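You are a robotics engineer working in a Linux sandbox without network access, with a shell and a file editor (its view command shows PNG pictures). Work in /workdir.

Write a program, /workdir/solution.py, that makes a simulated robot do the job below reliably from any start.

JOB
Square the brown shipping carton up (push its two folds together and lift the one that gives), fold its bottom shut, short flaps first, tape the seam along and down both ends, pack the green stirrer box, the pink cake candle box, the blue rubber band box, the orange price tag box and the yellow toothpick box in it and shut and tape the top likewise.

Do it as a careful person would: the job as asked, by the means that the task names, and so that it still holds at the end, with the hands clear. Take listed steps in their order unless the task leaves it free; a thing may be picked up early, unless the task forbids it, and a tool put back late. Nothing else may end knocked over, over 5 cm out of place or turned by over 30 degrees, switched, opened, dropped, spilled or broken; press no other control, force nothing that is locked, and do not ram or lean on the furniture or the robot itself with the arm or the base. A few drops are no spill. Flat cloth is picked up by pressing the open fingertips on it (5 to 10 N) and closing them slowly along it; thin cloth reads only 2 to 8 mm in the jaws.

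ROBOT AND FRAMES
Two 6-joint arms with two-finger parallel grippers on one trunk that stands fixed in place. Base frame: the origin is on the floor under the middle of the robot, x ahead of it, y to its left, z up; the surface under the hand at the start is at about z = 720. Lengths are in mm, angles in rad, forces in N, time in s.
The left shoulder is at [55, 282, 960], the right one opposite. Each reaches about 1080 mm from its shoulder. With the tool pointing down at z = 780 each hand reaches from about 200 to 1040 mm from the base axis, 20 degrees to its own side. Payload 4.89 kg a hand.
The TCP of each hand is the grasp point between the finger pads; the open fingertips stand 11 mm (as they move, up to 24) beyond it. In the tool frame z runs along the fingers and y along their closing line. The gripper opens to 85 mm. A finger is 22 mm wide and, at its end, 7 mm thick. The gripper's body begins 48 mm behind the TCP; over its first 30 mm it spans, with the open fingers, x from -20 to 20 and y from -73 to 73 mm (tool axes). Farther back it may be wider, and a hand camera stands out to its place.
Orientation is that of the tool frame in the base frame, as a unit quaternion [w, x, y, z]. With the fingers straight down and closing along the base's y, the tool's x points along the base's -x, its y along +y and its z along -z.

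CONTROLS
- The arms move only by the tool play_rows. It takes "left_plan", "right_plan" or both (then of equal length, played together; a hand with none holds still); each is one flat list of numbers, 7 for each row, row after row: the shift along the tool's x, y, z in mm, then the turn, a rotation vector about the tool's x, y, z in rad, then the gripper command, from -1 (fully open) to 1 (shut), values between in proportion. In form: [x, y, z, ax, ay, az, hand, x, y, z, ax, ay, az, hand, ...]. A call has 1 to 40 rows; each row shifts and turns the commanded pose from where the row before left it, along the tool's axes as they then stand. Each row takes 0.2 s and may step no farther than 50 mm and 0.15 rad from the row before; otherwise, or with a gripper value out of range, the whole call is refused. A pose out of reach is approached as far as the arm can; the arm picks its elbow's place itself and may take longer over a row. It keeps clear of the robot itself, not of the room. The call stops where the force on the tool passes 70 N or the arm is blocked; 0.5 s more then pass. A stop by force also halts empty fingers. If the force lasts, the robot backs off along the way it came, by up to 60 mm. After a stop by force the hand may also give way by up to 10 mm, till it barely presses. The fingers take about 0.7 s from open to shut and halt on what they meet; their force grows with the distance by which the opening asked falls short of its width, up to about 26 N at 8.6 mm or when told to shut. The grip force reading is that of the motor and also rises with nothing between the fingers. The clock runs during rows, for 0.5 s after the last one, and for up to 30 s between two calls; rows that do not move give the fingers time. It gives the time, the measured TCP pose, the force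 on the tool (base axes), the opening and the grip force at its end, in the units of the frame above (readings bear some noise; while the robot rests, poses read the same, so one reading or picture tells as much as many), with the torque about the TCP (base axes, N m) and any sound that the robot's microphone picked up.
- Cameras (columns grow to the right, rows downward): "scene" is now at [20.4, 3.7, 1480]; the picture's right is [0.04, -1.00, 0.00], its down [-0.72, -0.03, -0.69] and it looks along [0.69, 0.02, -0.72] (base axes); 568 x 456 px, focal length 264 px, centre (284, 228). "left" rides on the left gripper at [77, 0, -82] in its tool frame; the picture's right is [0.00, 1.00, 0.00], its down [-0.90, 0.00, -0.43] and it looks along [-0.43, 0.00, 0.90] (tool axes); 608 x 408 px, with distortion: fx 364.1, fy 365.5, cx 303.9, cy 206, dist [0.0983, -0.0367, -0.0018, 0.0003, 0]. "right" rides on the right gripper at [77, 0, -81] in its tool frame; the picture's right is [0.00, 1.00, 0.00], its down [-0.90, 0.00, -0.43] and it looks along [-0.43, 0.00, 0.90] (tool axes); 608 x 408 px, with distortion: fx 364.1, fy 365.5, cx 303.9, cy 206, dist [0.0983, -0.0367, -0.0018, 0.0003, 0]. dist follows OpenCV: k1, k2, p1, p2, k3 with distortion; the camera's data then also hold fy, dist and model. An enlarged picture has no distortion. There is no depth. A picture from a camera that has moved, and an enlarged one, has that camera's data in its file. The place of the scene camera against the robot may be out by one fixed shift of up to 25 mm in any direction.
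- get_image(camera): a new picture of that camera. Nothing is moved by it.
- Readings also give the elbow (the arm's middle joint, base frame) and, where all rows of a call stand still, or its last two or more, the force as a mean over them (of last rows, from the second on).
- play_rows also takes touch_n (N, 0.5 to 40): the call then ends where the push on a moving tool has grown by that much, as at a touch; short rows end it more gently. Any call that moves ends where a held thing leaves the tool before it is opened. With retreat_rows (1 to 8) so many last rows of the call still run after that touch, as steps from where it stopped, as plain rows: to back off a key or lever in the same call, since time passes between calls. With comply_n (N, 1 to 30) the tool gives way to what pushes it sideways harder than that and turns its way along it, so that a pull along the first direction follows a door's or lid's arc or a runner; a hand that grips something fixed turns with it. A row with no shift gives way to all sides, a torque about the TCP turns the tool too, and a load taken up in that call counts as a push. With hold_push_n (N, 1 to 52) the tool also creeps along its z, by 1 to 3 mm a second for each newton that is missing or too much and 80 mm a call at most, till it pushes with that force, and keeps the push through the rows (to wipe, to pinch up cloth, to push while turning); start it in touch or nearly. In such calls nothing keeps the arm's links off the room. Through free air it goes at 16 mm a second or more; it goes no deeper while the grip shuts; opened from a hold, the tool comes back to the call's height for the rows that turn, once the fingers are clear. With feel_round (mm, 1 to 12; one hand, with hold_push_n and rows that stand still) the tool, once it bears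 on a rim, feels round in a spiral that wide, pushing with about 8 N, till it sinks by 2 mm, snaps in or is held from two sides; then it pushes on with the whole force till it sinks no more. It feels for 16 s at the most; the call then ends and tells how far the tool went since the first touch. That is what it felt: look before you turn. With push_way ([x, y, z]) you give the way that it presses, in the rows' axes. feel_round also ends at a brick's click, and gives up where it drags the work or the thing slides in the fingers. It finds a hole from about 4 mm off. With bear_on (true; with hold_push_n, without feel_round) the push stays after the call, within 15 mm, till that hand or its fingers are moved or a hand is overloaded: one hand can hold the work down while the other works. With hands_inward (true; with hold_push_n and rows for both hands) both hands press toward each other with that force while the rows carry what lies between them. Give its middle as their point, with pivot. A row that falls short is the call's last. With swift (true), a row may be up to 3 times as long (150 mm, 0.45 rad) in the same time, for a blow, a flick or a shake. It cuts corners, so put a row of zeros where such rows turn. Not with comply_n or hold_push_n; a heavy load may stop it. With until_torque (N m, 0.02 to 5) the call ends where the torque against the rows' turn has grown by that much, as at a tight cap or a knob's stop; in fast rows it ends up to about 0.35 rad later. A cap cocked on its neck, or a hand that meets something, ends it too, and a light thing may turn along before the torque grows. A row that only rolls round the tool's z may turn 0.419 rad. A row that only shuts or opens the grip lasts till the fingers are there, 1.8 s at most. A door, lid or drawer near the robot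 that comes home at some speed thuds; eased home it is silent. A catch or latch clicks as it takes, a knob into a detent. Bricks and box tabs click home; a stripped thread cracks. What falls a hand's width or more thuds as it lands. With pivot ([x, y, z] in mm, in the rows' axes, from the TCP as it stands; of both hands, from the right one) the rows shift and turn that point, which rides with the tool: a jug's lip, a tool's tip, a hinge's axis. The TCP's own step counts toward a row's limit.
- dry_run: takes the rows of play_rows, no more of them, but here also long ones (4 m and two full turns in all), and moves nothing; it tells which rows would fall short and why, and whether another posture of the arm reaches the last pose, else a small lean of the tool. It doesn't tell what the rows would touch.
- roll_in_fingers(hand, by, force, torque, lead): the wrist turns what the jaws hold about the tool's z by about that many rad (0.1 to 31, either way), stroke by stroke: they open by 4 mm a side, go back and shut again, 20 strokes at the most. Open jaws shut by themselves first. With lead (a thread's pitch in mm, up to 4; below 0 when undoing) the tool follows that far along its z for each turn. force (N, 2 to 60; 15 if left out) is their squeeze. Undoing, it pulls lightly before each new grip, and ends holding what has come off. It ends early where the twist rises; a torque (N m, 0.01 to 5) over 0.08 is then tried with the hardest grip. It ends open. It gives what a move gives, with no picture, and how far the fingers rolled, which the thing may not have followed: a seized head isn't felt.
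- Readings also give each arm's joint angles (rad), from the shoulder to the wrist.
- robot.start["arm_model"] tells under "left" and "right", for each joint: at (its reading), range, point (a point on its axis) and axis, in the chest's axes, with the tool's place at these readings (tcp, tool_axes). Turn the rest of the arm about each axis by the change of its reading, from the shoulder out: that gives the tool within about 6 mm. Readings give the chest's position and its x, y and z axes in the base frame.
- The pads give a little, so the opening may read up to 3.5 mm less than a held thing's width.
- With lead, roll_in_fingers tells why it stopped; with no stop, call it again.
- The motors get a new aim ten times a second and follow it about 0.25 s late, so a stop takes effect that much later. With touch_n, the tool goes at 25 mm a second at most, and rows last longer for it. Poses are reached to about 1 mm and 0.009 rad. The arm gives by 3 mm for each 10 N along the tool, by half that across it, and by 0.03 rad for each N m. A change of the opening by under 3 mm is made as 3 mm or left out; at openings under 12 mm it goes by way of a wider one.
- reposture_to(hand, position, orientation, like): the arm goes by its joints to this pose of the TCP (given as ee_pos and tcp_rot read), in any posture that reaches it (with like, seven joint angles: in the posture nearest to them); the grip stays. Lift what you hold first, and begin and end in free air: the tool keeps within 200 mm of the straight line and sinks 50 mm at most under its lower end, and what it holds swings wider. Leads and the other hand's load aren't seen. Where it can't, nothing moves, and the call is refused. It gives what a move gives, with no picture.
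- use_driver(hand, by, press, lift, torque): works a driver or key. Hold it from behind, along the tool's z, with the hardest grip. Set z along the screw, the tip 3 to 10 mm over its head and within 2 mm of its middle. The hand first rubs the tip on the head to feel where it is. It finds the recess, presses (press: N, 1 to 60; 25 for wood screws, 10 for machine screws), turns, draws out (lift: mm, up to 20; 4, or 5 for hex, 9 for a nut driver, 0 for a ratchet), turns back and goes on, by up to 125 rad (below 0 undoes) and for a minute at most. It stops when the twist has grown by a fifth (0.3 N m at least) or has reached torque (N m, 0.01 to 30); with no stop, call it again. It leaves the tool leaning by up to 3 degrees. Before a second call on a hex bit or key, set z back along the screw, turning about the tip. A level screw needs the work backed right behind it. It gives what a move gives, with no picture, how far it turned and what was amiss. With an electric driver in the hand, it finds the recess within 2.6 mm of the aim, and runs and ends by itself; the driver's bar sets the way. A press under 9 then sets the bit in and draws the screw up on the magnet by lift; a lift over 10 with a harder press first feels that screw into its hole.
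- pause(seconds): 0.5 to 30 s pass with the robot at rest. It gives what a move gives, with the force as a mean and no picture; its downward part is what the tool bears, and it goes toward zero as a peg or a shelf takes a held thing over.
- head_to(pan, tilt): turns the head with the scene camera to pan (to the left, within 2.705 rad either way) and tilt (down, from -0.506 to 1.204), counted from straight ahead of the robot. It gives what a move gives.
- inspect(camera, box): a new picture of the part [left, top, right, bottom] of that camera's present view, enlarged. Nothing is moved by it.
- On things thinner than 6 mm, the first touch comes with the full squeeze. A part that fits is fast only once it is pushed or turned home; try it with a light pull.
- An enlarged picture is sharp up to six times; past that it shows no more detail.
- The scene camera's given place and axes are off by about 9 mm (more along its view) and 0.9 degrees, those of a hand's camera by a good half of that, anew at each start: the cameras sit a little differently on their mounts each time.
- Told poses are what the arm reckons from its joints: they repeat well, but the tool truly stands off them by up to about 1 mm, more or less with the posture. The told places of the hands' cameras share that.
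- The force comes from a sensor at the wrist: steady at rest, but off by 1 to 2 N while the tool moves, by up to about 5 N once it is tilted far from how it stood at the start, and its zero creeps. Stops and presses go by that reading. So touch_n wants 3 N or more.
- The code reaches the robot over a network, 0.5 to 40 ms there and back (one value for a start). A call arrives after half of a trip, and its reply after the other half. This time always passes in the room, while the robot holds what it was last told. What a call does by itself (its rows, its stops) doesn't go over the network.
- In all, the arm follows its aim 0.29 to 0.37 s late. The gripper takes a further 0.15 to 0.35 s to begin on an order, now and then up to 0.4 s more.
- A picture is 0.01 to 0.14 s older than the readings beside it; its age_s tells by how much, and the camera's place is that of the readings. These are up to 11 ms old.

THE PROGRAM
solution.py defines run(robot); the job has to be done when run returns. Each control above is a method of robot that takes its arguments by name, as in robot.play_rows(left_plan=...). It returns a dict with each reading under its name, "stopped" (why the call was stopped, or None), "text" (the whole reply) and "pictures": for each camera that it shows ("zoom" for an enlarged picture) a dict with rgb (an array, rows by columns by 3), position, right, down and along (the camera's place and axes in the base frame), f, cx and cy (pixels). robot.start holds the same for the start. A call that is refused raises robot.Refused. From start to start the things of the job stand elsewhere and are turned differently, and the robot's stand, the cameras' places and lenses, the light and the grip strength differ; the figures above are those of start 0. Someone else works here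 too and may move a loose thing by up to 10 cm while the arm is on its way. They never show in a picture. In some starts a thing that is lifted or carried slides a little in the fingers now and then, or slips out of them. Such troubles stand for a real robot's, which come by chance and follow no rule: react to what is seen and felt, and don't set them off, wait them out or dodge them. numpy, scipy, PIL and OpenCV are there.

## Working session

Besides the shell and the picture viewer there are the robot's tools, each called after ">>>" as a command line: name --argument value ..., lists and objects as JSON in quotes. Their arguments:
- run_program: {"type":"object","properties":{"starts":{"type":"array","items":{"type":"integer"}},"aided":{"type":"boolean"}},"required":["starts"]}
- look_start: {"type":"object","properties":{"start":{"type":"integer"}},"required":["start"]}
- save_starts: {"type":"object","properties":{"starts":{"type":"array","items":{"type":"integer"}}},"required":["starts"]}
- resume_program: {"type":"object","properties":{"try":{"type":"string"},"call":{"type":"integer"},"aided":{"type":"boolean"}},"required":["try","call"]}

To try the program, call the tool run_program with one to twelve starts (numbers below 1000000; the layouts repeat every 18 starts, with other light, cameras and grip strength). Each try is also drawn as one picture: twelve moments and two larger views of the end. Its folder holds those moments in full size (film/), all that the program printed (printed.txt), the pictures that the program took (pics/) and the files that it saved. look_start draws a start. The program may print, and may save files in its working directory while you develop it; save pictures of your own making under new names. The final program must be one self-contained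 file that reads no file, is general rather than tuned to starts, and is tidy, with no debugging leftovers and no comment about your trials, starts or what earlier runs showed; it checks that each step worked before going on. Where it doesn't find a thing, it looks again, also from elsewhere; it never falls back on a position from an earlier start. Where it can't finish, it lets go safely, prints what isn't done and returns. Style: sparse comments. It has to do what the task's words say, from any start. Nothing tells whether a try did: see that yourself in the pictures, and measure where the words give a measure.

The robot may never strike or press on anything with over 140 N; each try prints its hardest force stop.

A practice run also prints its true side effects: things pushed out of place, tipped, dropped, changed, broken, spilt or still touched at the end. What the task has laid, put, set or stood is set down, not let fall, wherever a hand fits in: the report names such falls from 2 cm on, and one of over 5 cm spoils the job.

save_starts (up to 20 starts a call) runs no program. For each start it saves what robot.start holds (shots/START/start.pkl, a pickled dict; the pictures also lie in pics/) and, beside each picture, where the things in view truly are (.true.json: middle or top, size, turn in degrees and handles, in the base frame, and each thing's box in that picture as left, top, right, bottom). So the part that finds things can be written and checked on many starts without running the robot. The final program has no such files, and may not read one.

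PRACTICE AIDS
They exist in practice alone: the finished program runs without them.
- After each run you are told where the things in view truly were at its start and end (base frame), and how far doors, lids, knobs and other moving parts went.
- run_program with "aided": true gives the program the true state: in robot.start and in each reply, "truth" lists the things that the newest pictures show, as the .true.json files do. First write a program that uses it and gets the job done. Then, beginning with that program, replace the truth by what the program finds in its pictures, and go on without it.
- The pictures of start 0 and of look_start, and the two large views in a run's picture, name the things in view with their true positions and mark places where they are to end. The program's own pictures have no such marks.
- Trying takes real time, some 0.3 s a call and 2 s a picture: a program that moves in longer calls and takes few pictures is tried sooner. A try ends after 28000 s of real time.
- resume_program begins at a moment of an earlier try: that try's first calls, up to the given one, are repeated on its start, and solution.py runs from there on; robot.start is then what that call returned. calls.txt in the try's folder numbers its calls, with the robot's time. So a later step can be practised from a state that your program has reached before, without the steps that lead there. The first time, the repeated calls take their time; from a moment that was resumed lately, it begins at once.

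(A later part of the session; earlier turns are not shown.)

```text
truly, parts that move: brown shipping carton back bottom flap turns from 90 (shut) to 0 (open) degrees: 0 at the start, 0 to 90.4 on the way, 90 at the end; brown shipping carton back wall turns from 90 (shut) to 0 (open) degrees: 178 at the start, 45.7 to 178 on the way, 92.7 at the end; brown shipping carton left bottom flap turns from 90 (shut) to 0 (open) degrees: 0 at the start, 0 to 93 on the way, 89.7 at the end; brown shipping carton front bottom flap turns from 90 (shut) to 0 (open) degrees: 0 at the start, 0 to 90.3 on the way, 90 at the end; brown shipping carton left wall turns from 90 (shut) to 0 (open) degrees: 2 at the start, 2 to 134.3 on the way, 87.3 at the end; brown shipping carton back top flap turns from 90 (shut) to 0 (open) degrees: 0 at the start, -94.8 to 90.3 on the way, 90.2 at the end; brown shipping carton right bottom flap turns from 90 (shut) to 0 (open) degrees: -0 at the start, -0 to 91.6 on the way, 89.7 at the end; brown shipping carton right wall turns from 90 (shut) to 0 (open) degrees: 2 at the start, 2 to 134.3 on the way, 87.3 at the end
The carton is packed, shut and taped.

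start 2391: the program ran to its end; ended at 594 s after 371 calls; force stops 0; side effects: none; picture: runs/048_start2391/film.png
truly, at the start (base frame, mm): brown shipping carton middle [762.0, -97.0, 722.0], turned -96.0 degrees; green stirrer box middle [609.0, 152.0, 747.0], turned -104.0 degrees; brown shipping carton inside top [718.0, -93.0, 793.0], turned -96.0 degrees; pink cake candle box middle [707.0, 113.0, 745.0], turned -88.0 degrees; blue rubber band box middle [745.0, -402.0, 749.0], turned -95.0 degrees; orange price tag box middle [789.0, 110.0, 746.0], turned -95.0 degrees; yellow toothpick box middle [655.0, -398.0, 747.0], turned -89.0 degrees; brown shipping carton back bottom flap middle [662.0, -228.0, 731.0], turned to 0.0 degrees (shut 90.0, open 0.0); short goods board middle [703.0, -401.0, 726.0], turned -92.0 degrees; brown shipping carton back wall middle [748.0, -237.0, 731.0], turned to 178.0 degrees (shut 90.0, open 0.0); long goods board middle [747.0, 112.0, 730.0], turned -92.0 degrees; brown shipping carton front bottom flap middle [677.0, -89.0, 722.0], turned to 0.0 degrees (shut 90.0, open 0.0); brown shipping carton left bottom flap middle [684.0, -54.0, 728.0], turned to 0.0 degrees (shut 90.0, open 0.0); rubber ball middle [872.0, 107.0, 754.0], turned -92.0 degrees; brown shipping carton back top flap middle [834.0, -245.0, 731.0], turned to 0.0 degrees (shut 90.0, open 0.0); brown shipping carton left wall middle [766.0, -62.0, 728.0], turned to 2.0 degrees (shut 90.0, open 0.0)
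truly, at the end (base frame, mm): brown shipping carton middle [692.0, -45.0, 772.0], turned -3.0 degrees; brown shipping carton front top flap middle [690.0, -81.0, 823.0], turned to 90.3 degrees (shut 90.0, open 0.0); long goods board middle [747.0, 112.0, 730.0], turned -92.0 degrees; red tape gun middle [766.0, -588.0, 749.0], turned -6.0 degrees; brown shipping carton left top flap middle [621.0, -112.0, 819.0], turned to 90.0 degrees (shut 90.0, open 0.0); brown shipping carton right top flap middle [763.0, -122.0, 819.0], turned to 90.0 degrees (shut 90.0, open 0.0); rubber ball middle [872.0, 107.0, 754.0], turned -92.0 degrees; brown shipping carton back top flap middle [693.0, -153.0, 823.0], turned to 90.2 degrees (shut 90.0, open 0.0); brown shipping carton front bottom flap middle [690.0, -81.0, 722.0], turned to 90.0 degrees (shut 90.0, open 0.0); brown shipping carton left wall middle [585.0, -111.0, 772.0], turned to 87.3 degrees (shut 90.0, open 0.0); short goods board middle [703.0, -401.0, 726.0], turned -92.0 degrees; brown shipping carton right wall middle [798.0, -123.0, 772.0], turned to 87.3 degrees (shut 90.0, open 0.0); brown shipping carton left bottom flap middle [621.0, -112.0, 725.0], turned to 89.7 degrees (shut 90.0, open 0.0); brown shipping carton back wall middle [691.0, -189.0, 772.0], turned to 92.7 degrees (shut 90.0, open 0.0)
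truly, parts that move: brown shipping carton back bottom flap turns from 90 (shut) to 0 (open) degrees: 0 at the start, 0 to 90.4 on the way, 90 at the end; brown shipping carton back wall turns from 90 (shut) to 0 (open) degrees: 178 at the start, 45 to 178 on the way, 92.7 at the end; brown shipping carton front bottom flap turns from 90 (shut) to 0 (open) degrees: 0 at the start, 0 to 90.3 on the way, 90 at the end; brown shipping carton left bottom flap turns from 90 (shut) to 0 (open) degrees: 0 at the start, 0 to 92.3 on the way, 89.7 at the end; brown shipping carton back top flap turns from 90 (shut) to 0 (open) degrees: 0 at the start, -96.8 to 90.3 on the way, 90.2 at the end; brown shipping carton left wall turns from 90 (shut) to 0 (open) degrees: 2 at the start, 2 to 135 on the way, 87.3 at the end; brown shipping carton right bottom flap turns from 90 (shut) to 0 (open) degrees: -0 at the start, -0 to 90.4 on the way, 89.7 at the end; brown shipping carton right wall turns from 90 (shut) to 0 (open) degrees: 2 at the start, 2 to 135 on the way, 87.3 at the end
The carton is packed, shut and taped.

start 2410: the program ran to its end; ended at 631 s after 396 calls; force stops 0; side effects: none; picture: runs/048_start2410/film.png
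truly, at the start (base frame, mm): brown shipping carton middle [793.0, -46.0, 722.0], turned -89.0 degrees; green stirrer box middle [662.0, 178.0, 747.0], turned -94.0 degrees; brown shipping carton inside top [749.0, -47.0, 793.0], turned -89.0 degrees; pink cake candle box middle [747.0, 176.0, 745.0], turned -88.0 degrees; blue rubber band box middle [764.0, -378.0, 749.0], turned -95.0 degrees; orange price tag box middle [829.0, 174.0, 746.0], turned -95.0 degrees; yellow toothpick box middle [674.0, -376.0, 747.0], turned -89.0 degrees; long goods board middle [787.0, 175.0, 730.0], turned -92.0 degrees; short goods board middle [722.0, -377.0, 726.0], turned -92.0 degrees; brown shipping carton right bottom flap middle [714.0, -223.0, 724.0], turned to -0.0 degrees (shut 90.0, open 0.0); brown shipping carton back bottom flap middle [709.0, -188.0, 731.0], turned to 0.0 degrees (shut 90.0, open 0.0); rubber ball middle [912.0, 171.0, 754.0], turned -92.0 degrees; brown shipping carton right wall middle [796.0, -222.0, 724.0], turned to 2.0 degrees (shut 90.0, open 0.0); brown shipping carton left bottom flap middle [710.0, -13.0, 728.0], turned to 0.0 degrees (shut 90.0, open 0.0); brown shipping carton back wall middle [796.0, -186.0, 731.0], turned to 178.0 degrees (shut 90.0, open 0.0); brown shipping carton left wall middle [793.0, -11.0, 728.0], turned to 2.0 degrees (shut 90.0, open 0.0)
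truly, at the end (base frame, mm): brown shipping carton middle [707.0, -38.0, 772.0], turned -3.0 degrees; brown shipping carton front top flap middle [705.0, -74.0, 823.0], turned to 90.3 degrees (shut 90.0, open 0.0); red tape gun middle [811.0, -554.0, 749.0], turned -5.0 degrees; long goods board middle [787.0, 175.0, 730.0], turned -92.0 degrees; brown shipping carton left top flap middle [635.0, -104.0, 819.0], turned to 90.0 degrees (shut 90.0, open 0.0); brown shipping carton right top flap middle [777.0, -116.0, 819.0], turned to 90.0 degrees (shut 90.0, open 0.0); brown shipping carton back top flap middle [707.0, -146.0, 823.0], turned to 90.2 degrees (shut 90.0, open 0.0); brown shipping carton front bottom flap middle [705.0, -74.0, 722.0], turned to 90.0 degrees (shut 90.0, open 0.0); brown shipping carton left wall middle [600.0, -104.0, 772.0], turned to 87.3 degrees (shut 90.0, open 0.0); rubber ball middle [912.0, 171.0, 754.0], turned -92.0 degrees; short goods board middle [722.0, -377.0, 726.0], turned -92.0 degrees; brown shipping carton right wall middle [813.0, -116.0, 772.0], turned to 87.3 degrees (shut 90.0, open 0.0); brown shipping carton back wall middle [705.0, -182.0, 772.0], turned to 92.7 degrees (shut 90.0, open 0.0)
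truly, parts that move: brown shipping carton right bottom flap turns from 90 (shut) to 0 (open) degrees: -0 at the start, -0 to 92.2 on the way, 89.7 at the end; brown shipping carton back bottom flap turns from 90 (shut) to 0 (open) degrees: 0 at the start, 0 to 90.4 on the way, 90 at the end; brown shipping carton right wall turns from 90 (shut) to 0 (open) degrees: 2 at the start, 2 to 134.2 on the way, 87.3 at the end; brown shipping carton left bottom flap turns from 90 (shut) to 0 (open) degrees: 0 at the start, 0 to 92.5 on the way, 89.7 at the end; brown shipping carton back wall turns from 90 (shut) to 0 (open) degrees: 178 at the start, 45.8 to 178 on the way, 92.7 at the end; brown shipping carton left wall turns from 90 (shut) to 0 (open) degrees: 2 at the start, 2 to 134.2 on the way, 87.3 at the end; brown shipping carton front bottom flap turns from 90 (shut) to 0 (open) degrees: 0 at the start, -1.1 to 90.3 on the way, 90 at the end; brown shipping carton back top flap turns from 90 (shut) to 0 (open) degrees: 0 at the start, -95.9 to 90.3 on the way, 90.2 at the end
The carton is packed, shut and taped.

start 2429: the program ran to its end; ended at 656 s after 407 calls; force stops 0; side effects: none; picture: runs/048_start2429/film.png
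truly, at the start (base frame, mm): brown shipping carton middle [769.0, -8.0, 722.0], turned -84.0 degrees; green stirrer box middle [673.0, 216.0, 747.0], turned -90.0 degrees; brown shipping carton inside top [725.0, -12.0, 793.0], turned -84.0 degrees; pink cake candle box middle [758.0, 218.0, 745.0], turned -84.0 degrees; blue rubber band box middle [805.0, -317.0, 749.0], turned -92.0 degrees; orange price tag box middle [840.0, 221.0, 746.0], turned -91.0 degrees; yellow toothpick box middle [715.0, -319.0, 747.0], turned -86.0 degrees; brown shipping carton back bottom flap middle [698.0, -156.0, 731.0], turned to 0.0 degrees (shut 90.0, open 0.0); short goods board middle [763.0, -318.0, 726.0], turned -89.0 degrees; brown shipping carton back wall middle [784.0, -147.0, 731.0], turned to 178.0 degrees (shut 90.0, open 0.0); brown shipping carton back top flap middle [870.0, -138.0, 731.0], turned to 0.0 degrees (shut 90.0, open 0.0); brown shipping carton front bottom flap middle [683.0, -17.0, 722.0], turned to 0.0 degrees (shut 90.0, open 0.0); red tape gun middle [808.0, -483.0, 749.0], turned 11.0 degrees; brown shipping carton left bottom flap middle [683.0, 19.0, 728.0], turned to 0.0 degrees (shut 90.0, open 0.0); brown shipping carton left wall middle [765.0, 27.0, 728.0], turned to 2.0 degrees (shut 90.0, open 0.0); long goods board middle [798.0, 220.0, 730.0], turned -88.0 degrees
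truly, at the end (base frame, mm): brown shipping carton middle [708.0, 17.0, 772.0], turned -4.0 degrees; green stirrer box middle [753.0, -57.0, 742.0], turned -94.0 degrees; brown shipping carton front top flap middle [705.0, -19.0, 823.0], turned to 90.3 degrees (shut 90.0, open 0.0); red tape gun middle [822.0, -497.0, 749.0], turned -5.0 degrees; brown shipping carton left top flap middle [635.0, -48.0, 819.0], turned to 90.0 degrees (shut 90.0, open 0.0); long goods board middle [798.0, 220.0, 730.0], turned -88.0 degrees; brown shipping carton right top flap middle [777.0, -62.0, 819.0], turned to 90.0 degrees (shut 90.0, open 0.0); brown shipping carton back top flap middle [707.0, -91.0, 823.0], turned to 90.2 degrees (shut 90.0, open 0.0); brown shipping carton front bottom flap middle [705.0, -19.0, 722.0], turned to 90.0 degrees (shut 90.0, open 0.0); brown shipping carton left wall middle [599.0, -47.0, 772.0], turned to 87.3 degrees (shut 90.0, open 0.0); short goods board middle [763.0, -318.0, 726.0], turned -89.0 degrees; brown shipping carton right wall middle [813.0, -63.0, 772.0], turned to 87.3 degrees (shut 90.0, open 0.0); rubber ball middle [923.0, 224.0, 754.0], turned -88.0 degrees; brown shipping carton back wall middle [704.0, -127.0, 772.0], turned to 92.7 degrees (shut 90.0, open 0.0)
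truly, parts that move: brown shipping carton back bottom flap turns from 90 (shut) to 0 (open) degrees: 0 at the start, 0 to 90.4 on the way, 90 at the end; brown shipping carton back wall turns from 90 (shut) to 0 (open) degrees: 178 at the start, 45.4 to 178 on the way, 92.7 at the end; brown shipping carton back top flap turns from 90 (shut) to 0 (open) degrees: 0 at the start, -93.5 to 90.3 on the way, 90.2 at the end; brown shipping carton front bottom flap turns from 90 (shut) to 0 (open) degrees: 0 at the start, 0 to 90.3 on the way, 90 at the end; brown shipping carton left bottom flap turns from 90 (shut) to 0 (open) degrees: 0 at the start, 0 to 91.7 on the way, 89.7 at the end; brown shipping carton left wall turns from 90 (shut) to 0 (open) degrees: 2 at the start, 2 to 134.6 on the way, 87.3 at the end; brown shipping carton right bottom flap turns from 90 (shut) to 0 (open) degrees: -0 at the start, -0 to 91 on the way, 89.7 at the end; brown shipping carton left top flap turns from 90 (shut) to 0 (open) degrees: 0 at the start, 0 to 90 on the way, 90 at the end
The carton is packed, shut and taped.

start 734562: the program ran to its end; ended at 613 s after 383 calls; force stops 0; side effects: none; picture: runs/048_start734562/film.png
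truly, at the start (base frame, mm): brown shipping carton middle [739.0, 10.0, 722.0], turned -96.0 degrees; green stirrer box middle [625.0, 222.0, 747.0], turned -92.0 degrees; brown shipping carton inside top [695.0, 14.0, 793.0], turned -96.0 degrees; pink cake candle box middle [710.0, 222.0, 745.0], turned -86.0 degrees; blue rubber band box middle [755.0, -306.0, 749.0], turned -96.0 degrees; orange price tag box middle [792.0, 222.0, 746.0], turned -93.0 degrees; yellow toothpick box middle [665.0, -302.0, 747.0], turned -90.0 degrees; long goods board middle [750.0, 222.0, 730.0], turned -90.0 degrees; rubber ball middle [875.0, 222.0, 754.0], turned -90.0 degrees; brown shipping carton right bottom flap middle [640.0, -156.0, 724.0], turned to -0.0 degrees (shut 90.0, open 0.0); brown shipping carton back bottom flap middle [640.0, -121.0, 731.0], turned to 0.0 degrees (shut 90.0, open 0.0); brown shipping carton left bottom flap middle [661.0, 53.0, 728.0], turned to 0.0 degrees (shut 90.0, open 0.0); short goods board middle [713.0, -304.0, 726.0], turned -93.0 degrees; brown shipping carton left wall middle [743.0, 45.0, 728.0], turned to 2.0 degrees (shut 90.0, open 0.0); brown shipping carton back wall middle [726.0, -129.0, 731.0], turned to 178.0 degrees (shut 90.0, open 0.0); brown shipping carton front bottom flap middle [653.0, 18.0, 722.0], turned to 0.0 degrees (shut 90.0, open 0.0)
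truly, at the end (base frame, mm): brown shipping carton middle [691.0, 21.0, 772.0], turned -3.0 degrees; brown shipping carton front top flap middle [689.0, -15.0, 823.0], turned to 90.3 degrees (shut 90.0, open 0.0); long goods board middle [750.0, 222.0, 730.0], turned -90.0 degrees; red tape gun middle [765.0, -494.0, 749.0], turned -7.0 degrees; brown shipping carton left top flap middle [620.0, -46.0, 819.0], turned to 90.0 degrees (shut 90.0, open 0.0); brown shipping carton right top flap middle [762.0, -56.0, 819.0], turned to 90.0 degrees (shut 90.0, open 0.0); brown shipping carton back top flap middle [692.0, -87.0, 823.0], turned to 90.2 degrees (shut 90.0, open 0.0); rubber ball middle [875.0, 222.0, 754.0], turned -90.0 degrees; brown shipping carton left wall middle [584.0, -46.0, 772.0], turned to 87.3 degrees (shut 90.0, open 0.0); brown shipping carton right wall middle [797.0, -56.0, 772.0], turned to 87.3 degrees (shut 90.0, open 0.0); short goods board middle [713.0, -304.0, 726.0], turned -93.0 degrees; brown shipping carton back wall middle [690.0, -123.0, 772.0], turned to 92.7 degrees (shut 90.0, open 0.0)
truly, parts that move: brown shipping carton right bottom flap turns from 90 (shut) to 0 (open) degrees: -0 at the start, -0 to 90.9 on the way, 89.7 at the end; brown shipping carton back bottom flap turns from 90 (shut) to 0 (open) degrees: 0 at the start, 0 to 90.4 on the way, 90 at the end; brown shipping carton left bottom flap turns from 90 (shut) to 0 (open) degrees: 0 at the start, 0 to 91.6 on the way, 89.7 at the end; brown shipping carton left wall turns from 90 (shut) to 0 (open) degrees: 2 at the start, 2 to 134.2 on the way, 87.3 at the end; brown shipping carton back wall turns from 90 (shut) to 0 (open) degrees: 178 at the start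, 45.8 to 178 on the way, 92.7 at the end; brown shipping carton front bottom flap turns from 90 (shut) to 0 (open) degrees: 0 at the start, 0 to 90.3 on the way, 90 at the end; brown shipping carton right wall turns from 90 (shut) to 0 (open) degrees: 2 at the start, 2 to 134.2 on the way, 87.3 at the end; brown shipping carton right top flap turns from 90 (shut) to 0 (open) degrees: -0 at the start, -0 to 91.5 on the way, 90 at the end
The carton is packed, shut and taped.

start 91237: the program ran to its end; ended at 614 s after 384 calls; force stops 0; side effects: none; picture: runs/048_start91237/film.png
truly, at the start (base frame, mm): green stirrer box middle [725.0, 222.0, 747.0], turned -92.0 degrees; brown shipping carton inside top [748.0, 24.0, 793.0], turned -99.0 degrees; pink cake candle box middle [810.0, 222.0, 745.0], turned -86.0 degrees; blue rubber band box middle [840.0, -330.0, 749.0], turned -95.0 degrees; orange price tag box middle [897.0, 265.0, 746.0], turned -80.0 degrees; yellow toothpick box middle [750.0, -327.0, 747.0], turned -89.0 degrees; brown shipping carton right bottom flap middle [682.0, -142.0, 724.0], turned to -0.0 degrees (shut 90.0, open 0.0); brown shipping carton back bottom flap middle [684.0, -107.0, 731.0], turned to 0.0 degrees (shut 90.0, open 0.0); brown shipping carton right wall middle [763.0, -156.0, 724.0], turned to 2.0 degrees (shut 90.0, open 0.0); short goods board middle [798.0, -329.0, 726.0], turned -92.0 degrees; brown shipping carton back wall middle [769.0, -121.0, 731.0], turned to 178.0 degrees (shut 90.0, open 0.0); brown shipping carton right top flap middle [845.0, -169.0, 724.0], turned to -0.0 degrees (shut 90.0, open 0.0); brown shipping carton back top flap middle [854.0, -135.0,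 731.0], turned to 0.0 degrees (shut 90.0, open 0.0); lid right corner tab middle [337.0, 638.0, 645.0], turned to -0.0 degrees (shut 85.0, open 0.0); lid right corner tab middle [338.0, 636.0, 639.0], turned to -0.0 degrees (shut 85.0, open 0.0); lid front flap middle [481.0, 642.0, 644.0], turned to 16.5 degrees (shut 74.0, open 0.0)
truly, at the end (base frame, mm): brown shipping carton middle [754.0, 7.0, 772.0], turned -4.0 degrees; green stirrer box middle [801.0, -68.0, 742.0], turned -94.0 degrees; brown shipping carton front top flap middle [751.0, -29.0, 823.0], turned to 90.3 degrees (shut 90.0, open 0.0); red tape gun middle [855.0, -497.0, 749.0], turned -7.0 degrees; brown shipping carton left top flap middle [681.0, -59.0, 819.0], turned to 90.0 degrees (shut 90.0, open 0.0); long goods board middle [850.0, 222.0, 730.0], turned -90.0 degrees; brown shipping carton right top flap middle [823.0, -71.0, 819.0], turned to 90.0 degrees (shut 90.0, open 0.0); brown shipping carton back top flap middle [753.0, -101.0, 823.0], turned to 90.2 degrees (shut 90.0, open 0.0); brown shipping carton front bottom flap middle [751.0, -29.0, 722.0], turned to 90.0 degrees (shut 90.0, open 0.0); brown shipping carton left wall middle [645.0, -58.0, 772.0], turned to 87.3 degrees (shut 90.0, open 0.0); short goods board middle [798.0, -329.0, 726.0], turned -92.0 degrees; brown shipping carton right wall middle [859.0, -72.0, 772.0], turned to 87.3 degrees (shut 90.0, open 0.0); rubber ball middle [975.0, 222.0, 754.0], turned -90.0 degrees; brown shipping carton left bottom flap middle [681.0, -59.0, 725.0], turned to 89.7 degrees (shut 90.0, open 0.0); brown shipping carton back wall middle [750.0, -137.0, 772.0], turned to 92.7 degrees (shut 90.0, open 0.0)
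truly, parts that move: brown shipping carton right bottom flap turns from 90 (shut) to 0 (open) degrees: -0 at the start, -0 to 90.4 on the way, 89.7 at the end; brown shipping carton back bottom flap turns from 90 (shut) to 0 (open) degrees: 0 at the start, 0 to 90.4 on the way, 90 at the end; brown shipping carton right wall turns from 90 (shut) to 0 (open) degrees: 2 at the start, 2 to 134.5 on the way, 87.3 at the end; brown shipping carton back wall turns from 90 (shut) to 0 (open) degrees: 178 at the start, 45.5 to 178 on the way, 92.7 at the end; brown shipping carton right top flap turns from 90 (shut) to 0 (open) degrees: -0 at the start, -0 to 91.2 on the way, 90 at the end; brown shipping carton back top flap turns from 90 (shut) to 0 (open) degrees: 0 at the start, -94.9 to 90.3 on the way, 90.2 at the end; lid right corner tab turns from 85 (shut) to 0 (open) degrees: -0 at the start, -0 to -0 on the way, -0 at the end; lid right corner tab turns from 85 (shut) to 0 (open) degrees: -0 at the start, -0 to -0 on the way, -0 at the end
The carton is packed, shut and taped.

start 500011: the program ran to its end; ended at 643 s after 385 calls; force stops 0; side effects: none; picture: runs/048_start500011/film.png
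truly, at the start (base frame, mm): brown shipping carton middle [780.0, 2.0, 722.0], turned -90.0 degrees; green stirrer box middle [668.0, 237.0, 747.0], turned -95.0 degrees; brown shipping carton inside top [735.0, 2.0, 793.0], turned -90.0 degrees; pink cake candle box middle [753.0, 232.0, 745.0], turned -89.0 degrees; blue rubber band box middle [789.0, -304.0, 749.0], turned -86.0 degrees; orange price tag box middle [826.0, 173.0, 746.0], turned 111.0 degrees; yellow toothpick box middle [699.0, -315.0, 747.0], turned -80.0 degrees; long goods board middle [793.0, 229.0, 730.0], turned -93.0 degrees; short goods board middle [747.0, -309.0, 726.0], turned -83.0 degrees; brown shipping carton right bottom flap middle [698.0, -173.0, 724.0], turned to -0.0 degrees (shut 90.0, open 0.0); brown shipping carton back bottom flap middle [694.0, -138.0, 731.0], turned to 0.0 degrees (shut 90.0, open 0.0); brown shipping carton right wall middle [780.0, -173.0, 724.0], turned to 2.0 degrees (shut 90.0, open 0.0); rubber ball middle [918.0, 222.0, 754.0], turned -93.0 degrees; brown shipping carton left bottom flap middle [698.0, 37.0, 728.0], turned to 0.0 degrees (shut 90.0, open 0.0); brown shipping carton back wall middle [780.0, -138.0, 731.0], turned to 178.0 degrees (shut 90.0, open 0.0); brown shipping carton left wall middle [780.0, 37.0, 728.0], turned to 2.0 degrees (shut 90.0, open 0.0)
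truly, at the end (base frame, mm): brown shipping carton middle [709.0, 19.0, 772.0], turned -4.0 degrees; brown shipping carton front top flap middle [706.0, -16.0, 823.0], turned to 90.3 degrees (shut 90.0, open 0.0); red tape gun middle [817.0, -506.0, 749.0], turned -6.0 degrees; long goods board middle [793.0, 229.0, 730.0], turned -93.0 degrees; brown shipping carton left top flap middle [636.0, -46.0, 819.0], turned to 90.0 degrees (shut 90.0, open 0.0); brown shipping carton right top flap middle [778.0, -59.0, 819.0], turned to 90.0 degrees (shut 90.0, open 0.0); brown shipping carton back top flap middle [708.0, -89.0, 823.0], turned to 90.2 degrees (shut 90.0, open 0.0); brown shipping carton front bottom flap middle [706.0, -16.0, 722.0], turned to 90.0 degrees (shut 90.0, open 0.0); brown shipping carton left wall middle [600.0, -46.0, 772.0], turned to 87.3 degrees (shut 90.0, open 0.0); rubber ball middle [918.0, 222.0, 754.0], turned -93.0 degrees; brown shipping carton right wall middle [813.0, -60.0, 772.0], turned to 87.3 degrees (shut 90.0, open 0.0); short goods board middle [747.0, -309.0, 726.0], turned -83.0 degrees; brown shipping carton left bottom flap middle [636.0, -46.0, 725.0], turned to 89.7 degrees (shut 90.0, open 0.0); brown shipping carton back wall middle [705.0, -125.0, 772.0], turned to 92.7 degrees (shut 90.0, open 0.0); shipping carton leaflet middle [1132.0, 55.0, 853.0], turned -104.0 degrees
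truly, parts that move: brown shipping carton right bottom flap turns from 90 (shut) to 0 (open) degrees: -0 at the start, -0 to 91.7 on the way, 89.7 at the end; brown shipping carton back bottom flap turns from 90 (shut) to 0 (open) degrees: 0 at the start, 0 to 90.4 on the way, 90 at the end; brown shipping carton right wall turns from 90 (shut) to 0 (open) degrees: 2 at the start, 2 to 134.3 on the way, 87.3 at the end; brown shipping carton left bottom flap turns from 90 (shut) to 0 (open) degrees: 0 at the start, 0 to 91.7 on the way, 89.7 at the end; brown shipping carton back wall turns from 90 (shut) to 0 (open) degrees: 178 at the start, 45.7 to 178 on the way, 92.7 at the end; brown shipping carton left wall turns from 90 (shut) to 0 (open) degrees: 2 at the start, 2 to 134.3 on the way, 87.3 at the end; brown shipping carton back top flap turns from 90 (shut) to 0 (open) degrees: 0 at the start, -96 to 90.3 on the way, 90.2 at the end; brown shipping carton front bottom flap turns from 90 (shut) to 0 (open) degrees: 0 at the start, 0 to 90.3 on the way, 90 at the end
The carton is packed, shut and taped.

start 312345: the program ran to its end; ended at 623 s after 394 calls; force stops 0; side effects: none; picture: runs/048_start312345/film.png
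truly, at the start (base frame, mm): brown shipping carton middle [774.0, 13.0, 722.0], turned -83.0 degrees; green stirrer box middle [713.0, 224.0, 747.0], turned -96.0 degrees; brown shipping carton inside top [730.0, 7.0, 793.0], turned -83.0 degrees; pink cake candle box middle [810.0, 222.0, 745.0], turned -86.0 degrees; blue rubber band box middle [827.0, -320.0, 749.0], turned -97.0 degrees; orange price tag box middle [897.0, 172.0, 746.0], turned 52.0 degrees; yellow toothpick box middle [737.0, -314.0, 747.0], turned -91.0 degrees; short goods board middle [785.0, -317.0, 726.0], turned -94.0 degrees; brown shipping carton right bottom flap middle [715.0, -171.0, 724.0], turned to -0.0 degrees (shut 90.0, open 0.0); brown shipping carton back bottom flap middle [706.0, -137.0, 731.0], turned to 0.0 degrees (shut 90.0, open 0.0); brown shipping carton right wall middle [796.0, -161.0, 724.0], turned to 2.0 degrees (shut 90.0, open 0.0); brown shipping carton back wall middle [792.0, -126.0, 731.0], turned to 178.0 degrees (shut 90.0, open 0.0); brown shipping carton left bottom flap middle [688.0, 37.0, 728.0], turned to 0.0 degrees (shut 90.0, open 0.0); red tape gun middle [860.0, -490.0, 749.0], turned 15.0 degrees; brown shipping carton right top flap middle [878.0, -150.0, 724.0], turned to -0.0 degrees (shut 90.0, open 0.0); brown shipping carton back top flap middle [878.0, -115.0, 731.0], turned to 0.0 degrees (shut 90.0, open 0.0)
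truly, at the end (base frame, mm): brown shipping carton middle [754.0, 18.0, 772.0], turned -3.0 degrees; brown shipping carton front top flap middle [752.0, -18.0, 823.0], turned to 90.3 degrees (shut 90.0, open 0.0); red tape gun middle [867.0, -504.0, 749.0], turned -1.0 degrees; brown shipping carton left top flap middle [682.0, -48.0, 819.0], turned to 90.0 degrees (shut 90.0, open 0.0); long goods board middle [850.0, 222.0, 730.0], turned -90.0 degrees; brown shipping carton right top flap middle [823.0, -60.0, 819.0], turned to 90.0 degrees (shut 90.0, open 0.0); brown shipping carton back top flap middle [753.0, -90.0, 823.0], turned to 90.1 degrees (shut 90.0, open 0.0); brown shipping carton front bottom flap middle [752.0, -18.0, 722.0], turned to 90.0 degrees (shut 90.0, open 0.0); brown shipping carton left wall middle [646.0, -47.0, 772.0], turned to 87.3 degrees (shut 90.0, open 0.0); short goods board middle [785.0, -317.0, 726.0], turned -94.0 degrees; brown shipping carton right wall middle [859.0, -60.0, 772.0], turned to 87.3 degrees (shut 90.0, open 0.0); rubber ball middle [975.0, 222.0, 754.0], turned -90.0 degrees; brown shipping carton left bottom flap middle [682.0, -48.0, 725.0], turned to 89.7 degrees (shut 90.0, open 0.0); brown shipping carton back wall middle [751.0, -126.0, 772.0], turned to 92.7 degrees (shut 90.0, open 0.0)
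truly, parts that move: brown shipping carton right bottom flap turns from 90 (shut) to 0 (open) degrees: -0 at the start, -0 to 92.1 on the way, 89.7 at the end; brown shipping carton back bottom flap turns from 90 (shut) to 0 (open) degrees: 0 at the start, 0 to 90.4 on the way, 90 at the end; brown shipping carton right wall turns from 90 (shut) to 0 (open) degrees: 2 at the start, 2 to 135 on the way, 87.3 at the end; brown shipping carton back wall turns from 90 (shut) to 0 (open) degrees: 178 at the start, 45 to 178 on the way, 92.7 at the end; brown shipping carton left bottom flap turns from 90 (shut) to 0 (open) degrees: 0 at the start, 0 to 92.3 on the way, 89.7 at the end; brown shipping carton right top flap turns from 90 (shut) to 0 (open) degrees: -0 at the start, -0 to 92.8 on the way, 90 at the end; brown shipping carton back top flap turns from 90 (shut) to 0 (open) degrees: 0 at the start, -94.7 to 90.4 on the way, 90.1 at the end; brown shipping carton left wall turns from 90 (shut) to 0 (open) degrees: 2 at the start, 2 to 135 on the way, 87.3 at the end
The carton is packed, shut and taped.

start 845678: the program ran to its end; ended at 235 s after 153 calls; force stops 0; side effects: none; picture: runs/048_start845678/film.png
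truly, at the start (base frame, mm): brown shipping carton middle [763.0, 9.0, 722.0], turned -90.0 degrees; green stirrer box middle [623.0, 222.0, 747.0], turned -94.0 degrees; brown shipping carton inside top [718.0, 9.0, 793.0], turned -90.0 degrees; pink cake candle box middle [708.0, 219.0, 745.0], turned -88.0 degrees; blue rubber band box middle [718.0, -304.0, 749.0], turned -91.0 degrees; orange price tag box middle [862.0, 269.0, 746.0], turned 177.0 degrees; yellow toothpick box middle [628.0, -307.0, 747.0], turned -85.0 degrees; brown shipping carton back bottom flap middle [676.0, -131.0, 731.0], turned to 0.0 degrees (shut 90.0, open 0.0); long goods board middle [748.0, 217.0, 730.0], turned -92.0 degrees; short goods board middle [676.0, -306.0, 726.0], turned -88.0 degrees; rubber ball middle [873.0, 212.0, 754.0], turned -92.0 degrees; brown shipping carton back wall middle [762.0, -131.0, 731.0], turned to 178.0 degrees (shut 90.0, open 0.0); brown shipping carton front bottom flap middle [676.0, 9.0, 722.0], turned to 0.0 degrees (shut 90.0, open 0.0); brown shipping carton left bottom flap middle [680.0, 45.0, 728.0], turned to 0.0 degrees (shut 90.0, open 0.0); brown shipping carton left wall middle [763.0, 44.0, 728.0], turned to 2.0 degrees (shut 90.0, open 0.0); brown shipping carton back top flap middle [849.0, -131.0, 731.0], turned to 0.0 degrees (shut 90.0, open 0.0)
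truly, at the end (base frame, mm): brown shipping carton middle [713.0, 16.0, 841.0], turned -176.0 degrees; green stirrer box middle [623.0, 222.0, 747.0], turned -94.0 degrees; brown shipping carton inside top [718.0, -55.0, 886.0], turned -176.0 degrees; pink cake candle box middle [708.0, 219.0, 745.0], turned -88.0 degrees; blue rubber band box middle [718.0, -304.0, 749.0], turned -91.0 degrees; orange price tag box middle [862.0, 269.0, 746.0], turned 177.0 degrees; yellow toothpick box middle [628.0, -307.0, 747.0], turned -85.0 degrees; brown shipping carton front bottom flap middle [716.0, -19.0, 892.0], turned to 90.3 degrees (shut 90.0, open 0.0); brown shipping carton left bottom flap middle [786.0, -49.0, 888.0], turned to 89.9 degrees (shut 90.0, open 0.0); brown shipping carton back bottom flap middle [714.0, -92.0, 892.0], turned to 90.2 degrees (shut 90.0, open 0.0); brown shipping carton right bottom flap middle [644.0, -62.0, 888.0], turned to 89.9 degrees (shut 90.0, open 0.0); brown shipping carton left wall middle [822.0, -48.0, 841.0], turned to 87.2 degrees (shut 90.0, open 0.0); brown shipping carton back wall middle [717.0, -127.0, 841.0], turned to 92.8 degrees (shut 90.0, open 0.0); short goods board middle [676.0, -306.0, 726.0], turned -88.0 degrees; brown shipping carton right wall middle [609.0, -63.0, 841.0], turned to 87.2 degrees (shut 90.0, open 0.0); red tape gun middle [765.0, -486.0, 749.0], turned -6.0 degrees
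truly, parts that move: brown shipping carton back bottom flap turns from 90 (shut) to 0 (open) degrees: 0 at the start, 0 to 90.4 on the way, 90.2 at the end; brown shipping carton back wall turns from 90 (shut) to 0 (open) degrees: 178 at the start, 45.2 to 178 on the way, 92.8 at the end; brown shipping carton front bottom flap turns from 90 (shut) to 0 (open) degrees: 0 at the start, 0 to 90.3 on the way, 90.3 at the end; brown shipping carton left bottom flap turns from 90 (shut) to 0 (open) degrees: 0 at the start, 0 to 91.1 on the way, 89.9 at the end; brown shipping carton left wall turns from 90 (shut) to 0 (open) degrees: 2 at the start, 2 to 134.8 on the way, 87.2 at the end; brown shipping carton back top flap turns from 90 (shut) to 0 (open) degrees: 0 at the start, -0.1 to 2.7 on the way, 1.2 at the end; brown shipping carton right bottom flap turns from 90 (shut) to 0 (open) degrees: -0 at the start, -0 to 91.4 on the way, 89.9 at the end; brown shipping carton right wall turns from 90 (shut) to 0 (open) degrees: 2 at the start, 2 to 134.8 on the way, 87.2 at the end
Stopped: the roller does not bear on the carton. Not done: tape the bottom, turn it over, pack the goods, shut the top, tape the top, put the tape gun back.

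start 123457: the program ran to its end; ended at 603 s after 379 calls; force stops 0; side effects: none; picture: runs/048_start123457/film.png
truly, at the start (base frame, mm): brown shipping carton middle [792.0, 17.0, 722.0], turned -99.0 degrees; green stirrer box middle [725.0, 222.0, 747.0], turned -92.0 degrees; brown shipping carton inside top [748.0, 24.0, 793.0], turned -99.0 degrees; pink cake candle box middle [810.0, 222.0, 745.0], turned -86.0 degrees; blue rubber band box middle [840.0, -330.0, 749.0], turned -95.0 degrees; orange price tag box middle [897.0, 265.0, 746.0], turned -80.0 degrees; yellow toothpick box middle [750.0, -327.0, 747.0], turned -89.0 degrees; brown shipping carton right bottom flap middle [682.0, -142.0, 724.0], turned to -0.0 degrees (shut 90.0, open 0.0); brown shipping carton back bottom flap middle [684.0, -107.0, 731.0], turned to 0.0 degrees (shut 90.0, open 0.0); short goods board middle [798.0, -329.0, 726.0], turned -92.0 degrees; brown shipping carton left bottom flap middle [716.0, 65.0, 728.0], turned to 0.0 degrees (shut 90.0, open 0.0); brown shipping carton right wall middle [763.0, -156.0, 724.0], turned to 2.0 degrees (shut 90.0, open 0.0); brown shipping carton back wall middle [769.0, -121.0, 731.0], turned to 178.0 degrees (shut 90.0, open 0.0); brown shipping carton front bottom flap middle [706.0, 31.0, 722.0], turned to 0.0 degrees (shut 90.0, open 0.0); long goods board middle [850.0, 222.0, 730.0], turned -90.0 degrees; brown shipping carton right top flap middle [845.0, -169.0, 724.0], turned to -0.0 degrees (shut 90.0, open 0.0)
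truly, at the end (base frame, mm): brown shipping carton middle [751.0, 8.0, 772.0], turned -3.0 degrees; green stirrer box middle [799.0, -66.0, 742.0], turned -93.0 degrees; brown shipping carton front top flap middle [749.0, -28.0, 823.0], turned to 90.3 degrees (shut 90.0, open 0.0); red tape gun middle [854.0, -494.0, 749.0], turned -7.0 degrees; brown shipping carton left top flap middle [679.0, -59.0, 819.0], turned to 90.0 degrees (shut 90.0, open 0.0); long goods board middle [850.0, 222.0, 730.0], turned -90.0 degrees; brown shipping carton right top flap middle [821.0, -69.0, 819.0], turned to 90.0 degrees (shut 90.0, open 0.0); brown shipping carton back top flap middle [751.0, -100.0, 823.0], turned to 90.2 degrees (shut 90.0, open 0.0); brown shipping carton front bottom flap middle [749.0, -28.0, 722.0], turned to 90.0 degrees (shut 90.0, open 0.0); short goods board middle [798.0, -329.0, 726.0], turned -92.0 degrees; brown shipping carton left wall middle [643.0, -58.0, 772.0], turned to 87.3 degrees (shut 90.0, open 0.0); brown shipping carton right wall middle [857.0, -70.0, 772.0], turned to 87.3 degrees (shut 90.0, open 0.0); rubber ball middle [975.0, 222.0, 754.0], turned -90.0 degrees; brown shipping carton back wall middle [749.0, -136.0, 772.0], turned to 92.7 degrees (shut 90.0, open 0.0)
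truly, parts that move: brown shipping carton right bottom flap turns from 90 (shut) to 0 (open) degrees: -0 at the start, -0 to 91.9 on the way, 89.7 at the end; brown shipping carton back bottom flap turns from 90 (shut) to 0 (open) degrees: 0 at the start, 0 to 90.4 on the way, 90 at the end; brown shipping carton left bottom flap turns from 90 (shut) to 0 (open) degrees: 0 at the start, 0 to 92.6 on the way, 89.7 at the end; brown shipping carton right wall turns from 90 (shut) to 0 (open) degrees: 2 at the start, 2 to 135 on the way, 87.3 at the end; brown shipping carton back wall turns from 90 (shut) to 0 (open) degrees: 178 at the start, 45 to 178 on the way, 92.7 at the end; brown shipping carton front bottom flap turns from 90 (shut) to 0 (open) degrees: 0 at the start, 0 to 90.3 on the way, 90 at the end; brown shipping carton right top flap turns from 90 (shut) to 0 (open) degrees: -0 at the start, -0 to 90.3 on the way, 90 at the end; brown shipping carton left wall turns from 90 (shut) to 0 (open) degrees: 2 at the start, 2 to 135 on the way, 87.3 at the end
The carton is packed, shut and taped.
```

```bash
cd /workdir; d=runs/048_start845678; sed -n 105,200p $d/calls.txt | tr '\n' ';'; echo; ls $d/pics | grep png | tail -12; ls $d/film; cat dev/build.py
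```

```text
105 161.3 s play_rows;106 162.3 s play_rows;107 165.9 s play_rows;108 166.8 s play_rows;109 167.8 s pause;110 167.8 s inspect;111 168.7 s play_rows;112 170.9 s play_rows;113 172.1 s play_rows;114 173.0 s play_rows;115 174.2 s play_rows;116 175.4 s play_rows;117 176.7 s play_rows;118 179.5 s play_rows;119 180.5 s play_rows;120 181.3 s play_rows;121 183.2 s play_rows;122 184.8 s play_rows;123 186.4 s play_rows;124 188.1 s play_rows;125 191.9 s play_rows;126 192.9 s pause;127 192.9 s get_image;128 194.4 s play_rows;129 195.4 s play_rows;130 197.8 s play_rows;131 200.2 s play_rows;132 202.7 s play_rows;133 204.1 s play_rows;134 205.6 s play_rows;135 206.4 s play_rows;136 207.9 s play_rows;137 209.6 s play_rows;138 212.0 s play_rows;139 213.0 s play_rows;140 213.8 s play_rows;141 214.7 s play_rows;142 215.5 s play_rows;143 216.3 s play_rows;144 217.1 s play_rows;145 218.0 s play_rows;146 218.8 s play_rows;147 219.6 s play_rows;148 220.7 s play_rows;149 222.7 s play_rows;150 228.3 s play_rows;151 230.8 s play_rows;152 232.2 s play_rows;153 234.9 s play_rows;
043_zoom.png
044_zoom.png
047_zoom.png
048_zoom.png
078_zoom.png
088_zoom.png
114_left.png
115_right.png
119_right.png
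122_right.png
132_zoom.png
152_left.png
00_0s.png
01_14s.png
02_27s.png
03_42s.png
04_61s.png
05_86s.png
06_98s.png
07_125s.png
08_151s.png
09_179s.png
10_203s.png
11_235s.png
# build.py dev [extra.py] | final
import sys,re
src=''.join(open('/workdir/dev/%s.py'%f).read() for f in ('core','sight','things','eyes','job'))
if sys.argv[1]=='dev': src+=''.join(open(f).read() for f in ['/workdir/dev/devlog.py']+sys.argv[2:])
else: src=re.sub(r'^ *log\(.*\n','',src,flags=re.M)
compile(src,'solution.py','exec'); open('/workdir/solution.py','w').write(src); print(len(src.splitlines()),'lines')
```

View /workdir/runs/048_start845678/film.png

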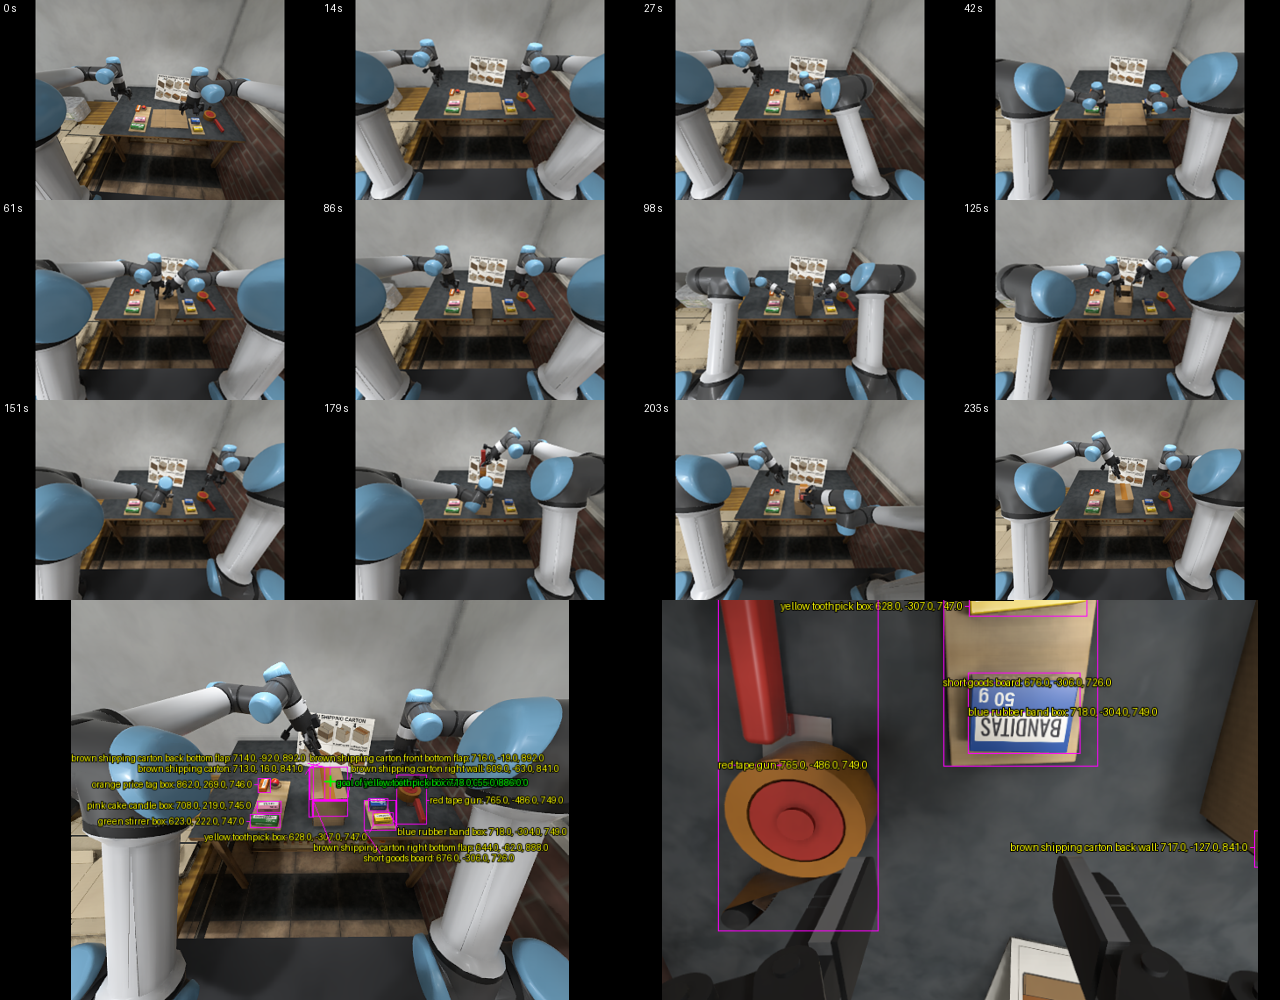

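```bash
cd /workdir; grep -n "def bear" -A150 dev/job.py | grep -n "log(" ; cat dev/devlog.py; python3 dev/build.py dev
```

```text
42:505-            log('sag', seat)
69:532-                    log('  roll %.0f %.0f off %.1f push %.1f gap %.1f' % (x, z, off, push, a.gap('right')), roller(), a.force('left'))


np.set_printoptions(precision=1, suppress=True, linewidth=200)
import sys, pickle, traceback
REC=[]; LOG=[]; STATE={}
def log(*a):
    f=lambda v:('%.2f'%v if abs(v)<1.01 else '%.1f'%v) if isinstance(v,(float,np.floating)) else str(v)
    LOG.append('%.0f '%STATE['job'].arms.now['t']+' '.join(map(f,a)))
def things(r):
    T=r.get('truth',[]); return T['things'] if isinstance(T,dict) else T
def note(job,*names):
    if not STATE.get('aided'): return ''
    job.eyes.scene([block(V(720,-70,820),np.eye(3),(300,420,240))],0)
    T={t['name'].replace('brown shipping ',''):t for t in REC[-1]['truth']}; s=[]
    if 'carton' in T and 'carton back wall' in T: s.append('w %s y%.0f'%(((V(*T['carton']['centre'])+T['carton back wall']['centre'])/2).round().astype(int),wrap(T['carton']['yaw'])))
    for k,t in T.items():
        if 'now' in t and (abs(t['now'])>4) and k not in('carton right wall','carton left wall'): s.append('%s %.0f'%(''.join(w[0] for w in k.split()[1:]),t['now']))
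        if any(n in k for n in names): s.append('%s %s y%.0f t%s'%(k[:6],[int(v) for v in t['centre']],t['yaw'],t['tilt']))
    return '| '+'; '.join(s)
class Spy:
    def __init__(s,robot): s.robot=robot
    def __getattr__(s,k):
        f=getattr(s.robot,k)
        if k not in('get_image','inspect'): return f
        def g(**kw):
            r=f(**kw); p=dict(next(iter(r['pictures'].values()))); p['rgb']=cv2.imencode('.png',p['rgb'])[1]
            fr=sys._getframe(1); names=[]
            while fr and len(names)<4: names.append(fr.f_code.co_name); fr=fr.f_back
            j=STATE.get('job'); STATE['aided']='truth' in r and NOTES
            REC.append(dict(tag='<'.join(n for n in names[1:] if n[0]!='<'),cam=kw['camera'],pic=p,truth=things(r),t=j.arms.now['t'] if j else 0,line=len(LOG),
                poses={h:j.arms.pose(h) for h in HANDS} if j else None,fix=j.eyes.fix[kw['camera']].copy() if j else None))
            return r
        return g
_init=Job.__init__
def init(s,robot): _init(s,robot); STATE['job']=s
Job.__init__=init
_let=Job.let_go
def let(s): LOG.append(traceback.format_exc()[-700:]); note(s); _let(s)
Job.let_go=let
_run=run
def run(robot):
    try: MAIN(Spy(robot))
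    except Exception: LOG.append(traceback.format_exc()); print(LOG[-1][-400:])
    open('log.txt','w').write('\n'.join(LOG)+'\n'); pickle.dump(REC,open('rec.pkl','wb'))
MAIN=_run; NOTES=True
1558 lines
```

>>> run_program --starts '[845678]'

```text
start 845678: the program ran to its end; ended at 603 s after 386 calls; force stops 0; side effects: none; picture: runs/049_start845678/film.png
truly, at the start (base frame, mm): brown shipping carton middle [763.0, 9.0, 722.0], turned -90.0 degrees; green stirrer box middle [623.0, 222.0, 747.0], turned -94.0 degrees; brown shipping carton inside top [718.0, 9.0, 793.0], turned -90.0 degrees; pink cake candle box middle [708.0, 219.0, 745.0], turned -88.0 degrees; blue rubber band box middle [718.0, -304.0, 749.0], turned -91.0 degrees; orange price tag box middle [862.0, 269.0, 746.0], turned 177.0 degrees; yellow toothpick box middle [628.0, -307.0, 747.0], turned -85.0 degrees; brown shipping carton back bottom flap middle [676.0, -131.0, 731.0], turned to 0.0 degrees (shut 90.0, open 0.0); long goods board middle [748.0, 217.0, 730.0], turned -92.0 degrees; short goods board middle [676.0, -306.0, 726.0], turned -88.0 degrees; rubber ball middle [873.0, 212.0, 754.0], turned -92.0 degrees; brown shipping carton back wall middle [762.0, -131.0, 731.0], turned to 178.0 degrees (shut 90.0, open 0.0); brown shipping carton front bottom flap middle [676.0, 9.0, 722.0], turned to 0.0 degrees (shut 90.0, open 0.0); brown shipping carton left bottom flap middle [680.0, 45.0, 728.0], turned to 0.0 degrees (shut 90.0, open 0.0); brown shipping carton left wall middle [763.0, 44.0, 728.0], turned to 2.0 degrees (shut 90.0, open 0.0); brown shipping carton back top flap middle [849.0, -131.0, 731.0], turned to 0.0 degrees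 (shut 90.0, open 0.0)
truly, at the end (base frame, mm): brown shipping carton middle [693.0, 21.0, 772.0], turned -3.0 degrees; green stirrer box middle [741.0, -51.0, 742.0], turned -93.0 degrees; brown shipping carton front top flap middle [691.0, -14.0, 823.0], turned to 90.3 degrees (shut 90.0, open 0.0); long goods board middle [748.0, 217.0, 730.0], turned -92.0 degrees; red tape gun middle [765.0, -486.0, 749.0], turned -6.0 degrees; brown shipping carton left top flap middle [621.0, -45.0, 819.0], turned to 90.0 degrees (shut 90.0, open 0.0); brown shipping carton right top flap middle [763.0, -56.0, 819.0], turned to 90.0 degrees (shut 90.0, open 0.0); rubber ball middle [873.0, 212.0, 754.0], turned -92.0 degrees; brown shipping carton back top flap middle [693.0, -87.0, 823.0], turned to 90.2 degrees (shut 90.0, open 0.0); brown shipping carton left wall middle [585.0, -45.0, 772.0], turned to 87.3 degrees (shut 90.0, open 0.0); short goods board middle [676.0, -306.0, 726.0], turned -88.0 degrees; brown shipping carton right wall middle [799.0, -56.0, 772.0], turned to 87.3 degrees (shut 90.0, open 0.0); brown shipping carton left bottom flap middle [621.0, -45.0, 725.0], turned to 89.7 degrees (shut 90.0, open 0.0); brown shipping carton back wall middle [691.0, -122.0, 772.0], turned to 92.7 degrees (shut 90.0, open 0.0)
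truly, parts that move: brown shipping carton back bottom flap turns from 90 (shut) to 0 (open) degrees: 0 at the start, 0 to 90.4 on the way, 90 at the end; brown shipping carton back wall turns from 90 (shut) to 0 (open) degrees: 178 at the start, 45 to 178 on the way, 92.7 at the end; brown shipping carton front bottom flap turns from 90 (shut) to 0 (open) degrees: 0 at the start, 0 to 90.3 on the way, 90 at the end; brown shipping carton left bottom flap turns from 90 (shut) to 0 (open) degrees: 0 at the start, 0 to 91.9 on the way, 89.7 at the end; brown shipping carton left wall turns from 90 (shut) to 0 (open) degrees: 2 at the start, 2 to 135 on the way, 87.3 at the end; brown shipping carton back top flap turns from 90 (shut) to 0 (open) degrees: 0 at the start, -95.6 to 90.3 on the way, 90.2 at the end; brown shipping carton right bottom flap turns from 90 (shut) to 0 (open) degrees: -0 at the start, -0 to 91.2 on the way, 89.7 at the end; brown shipping carton right wall turns from 90 (shut) to 0 (open) degrees: 2 at the start, 2 to 135 on the way, 87.3 at the end
The carton is packed, shut and taped.
```

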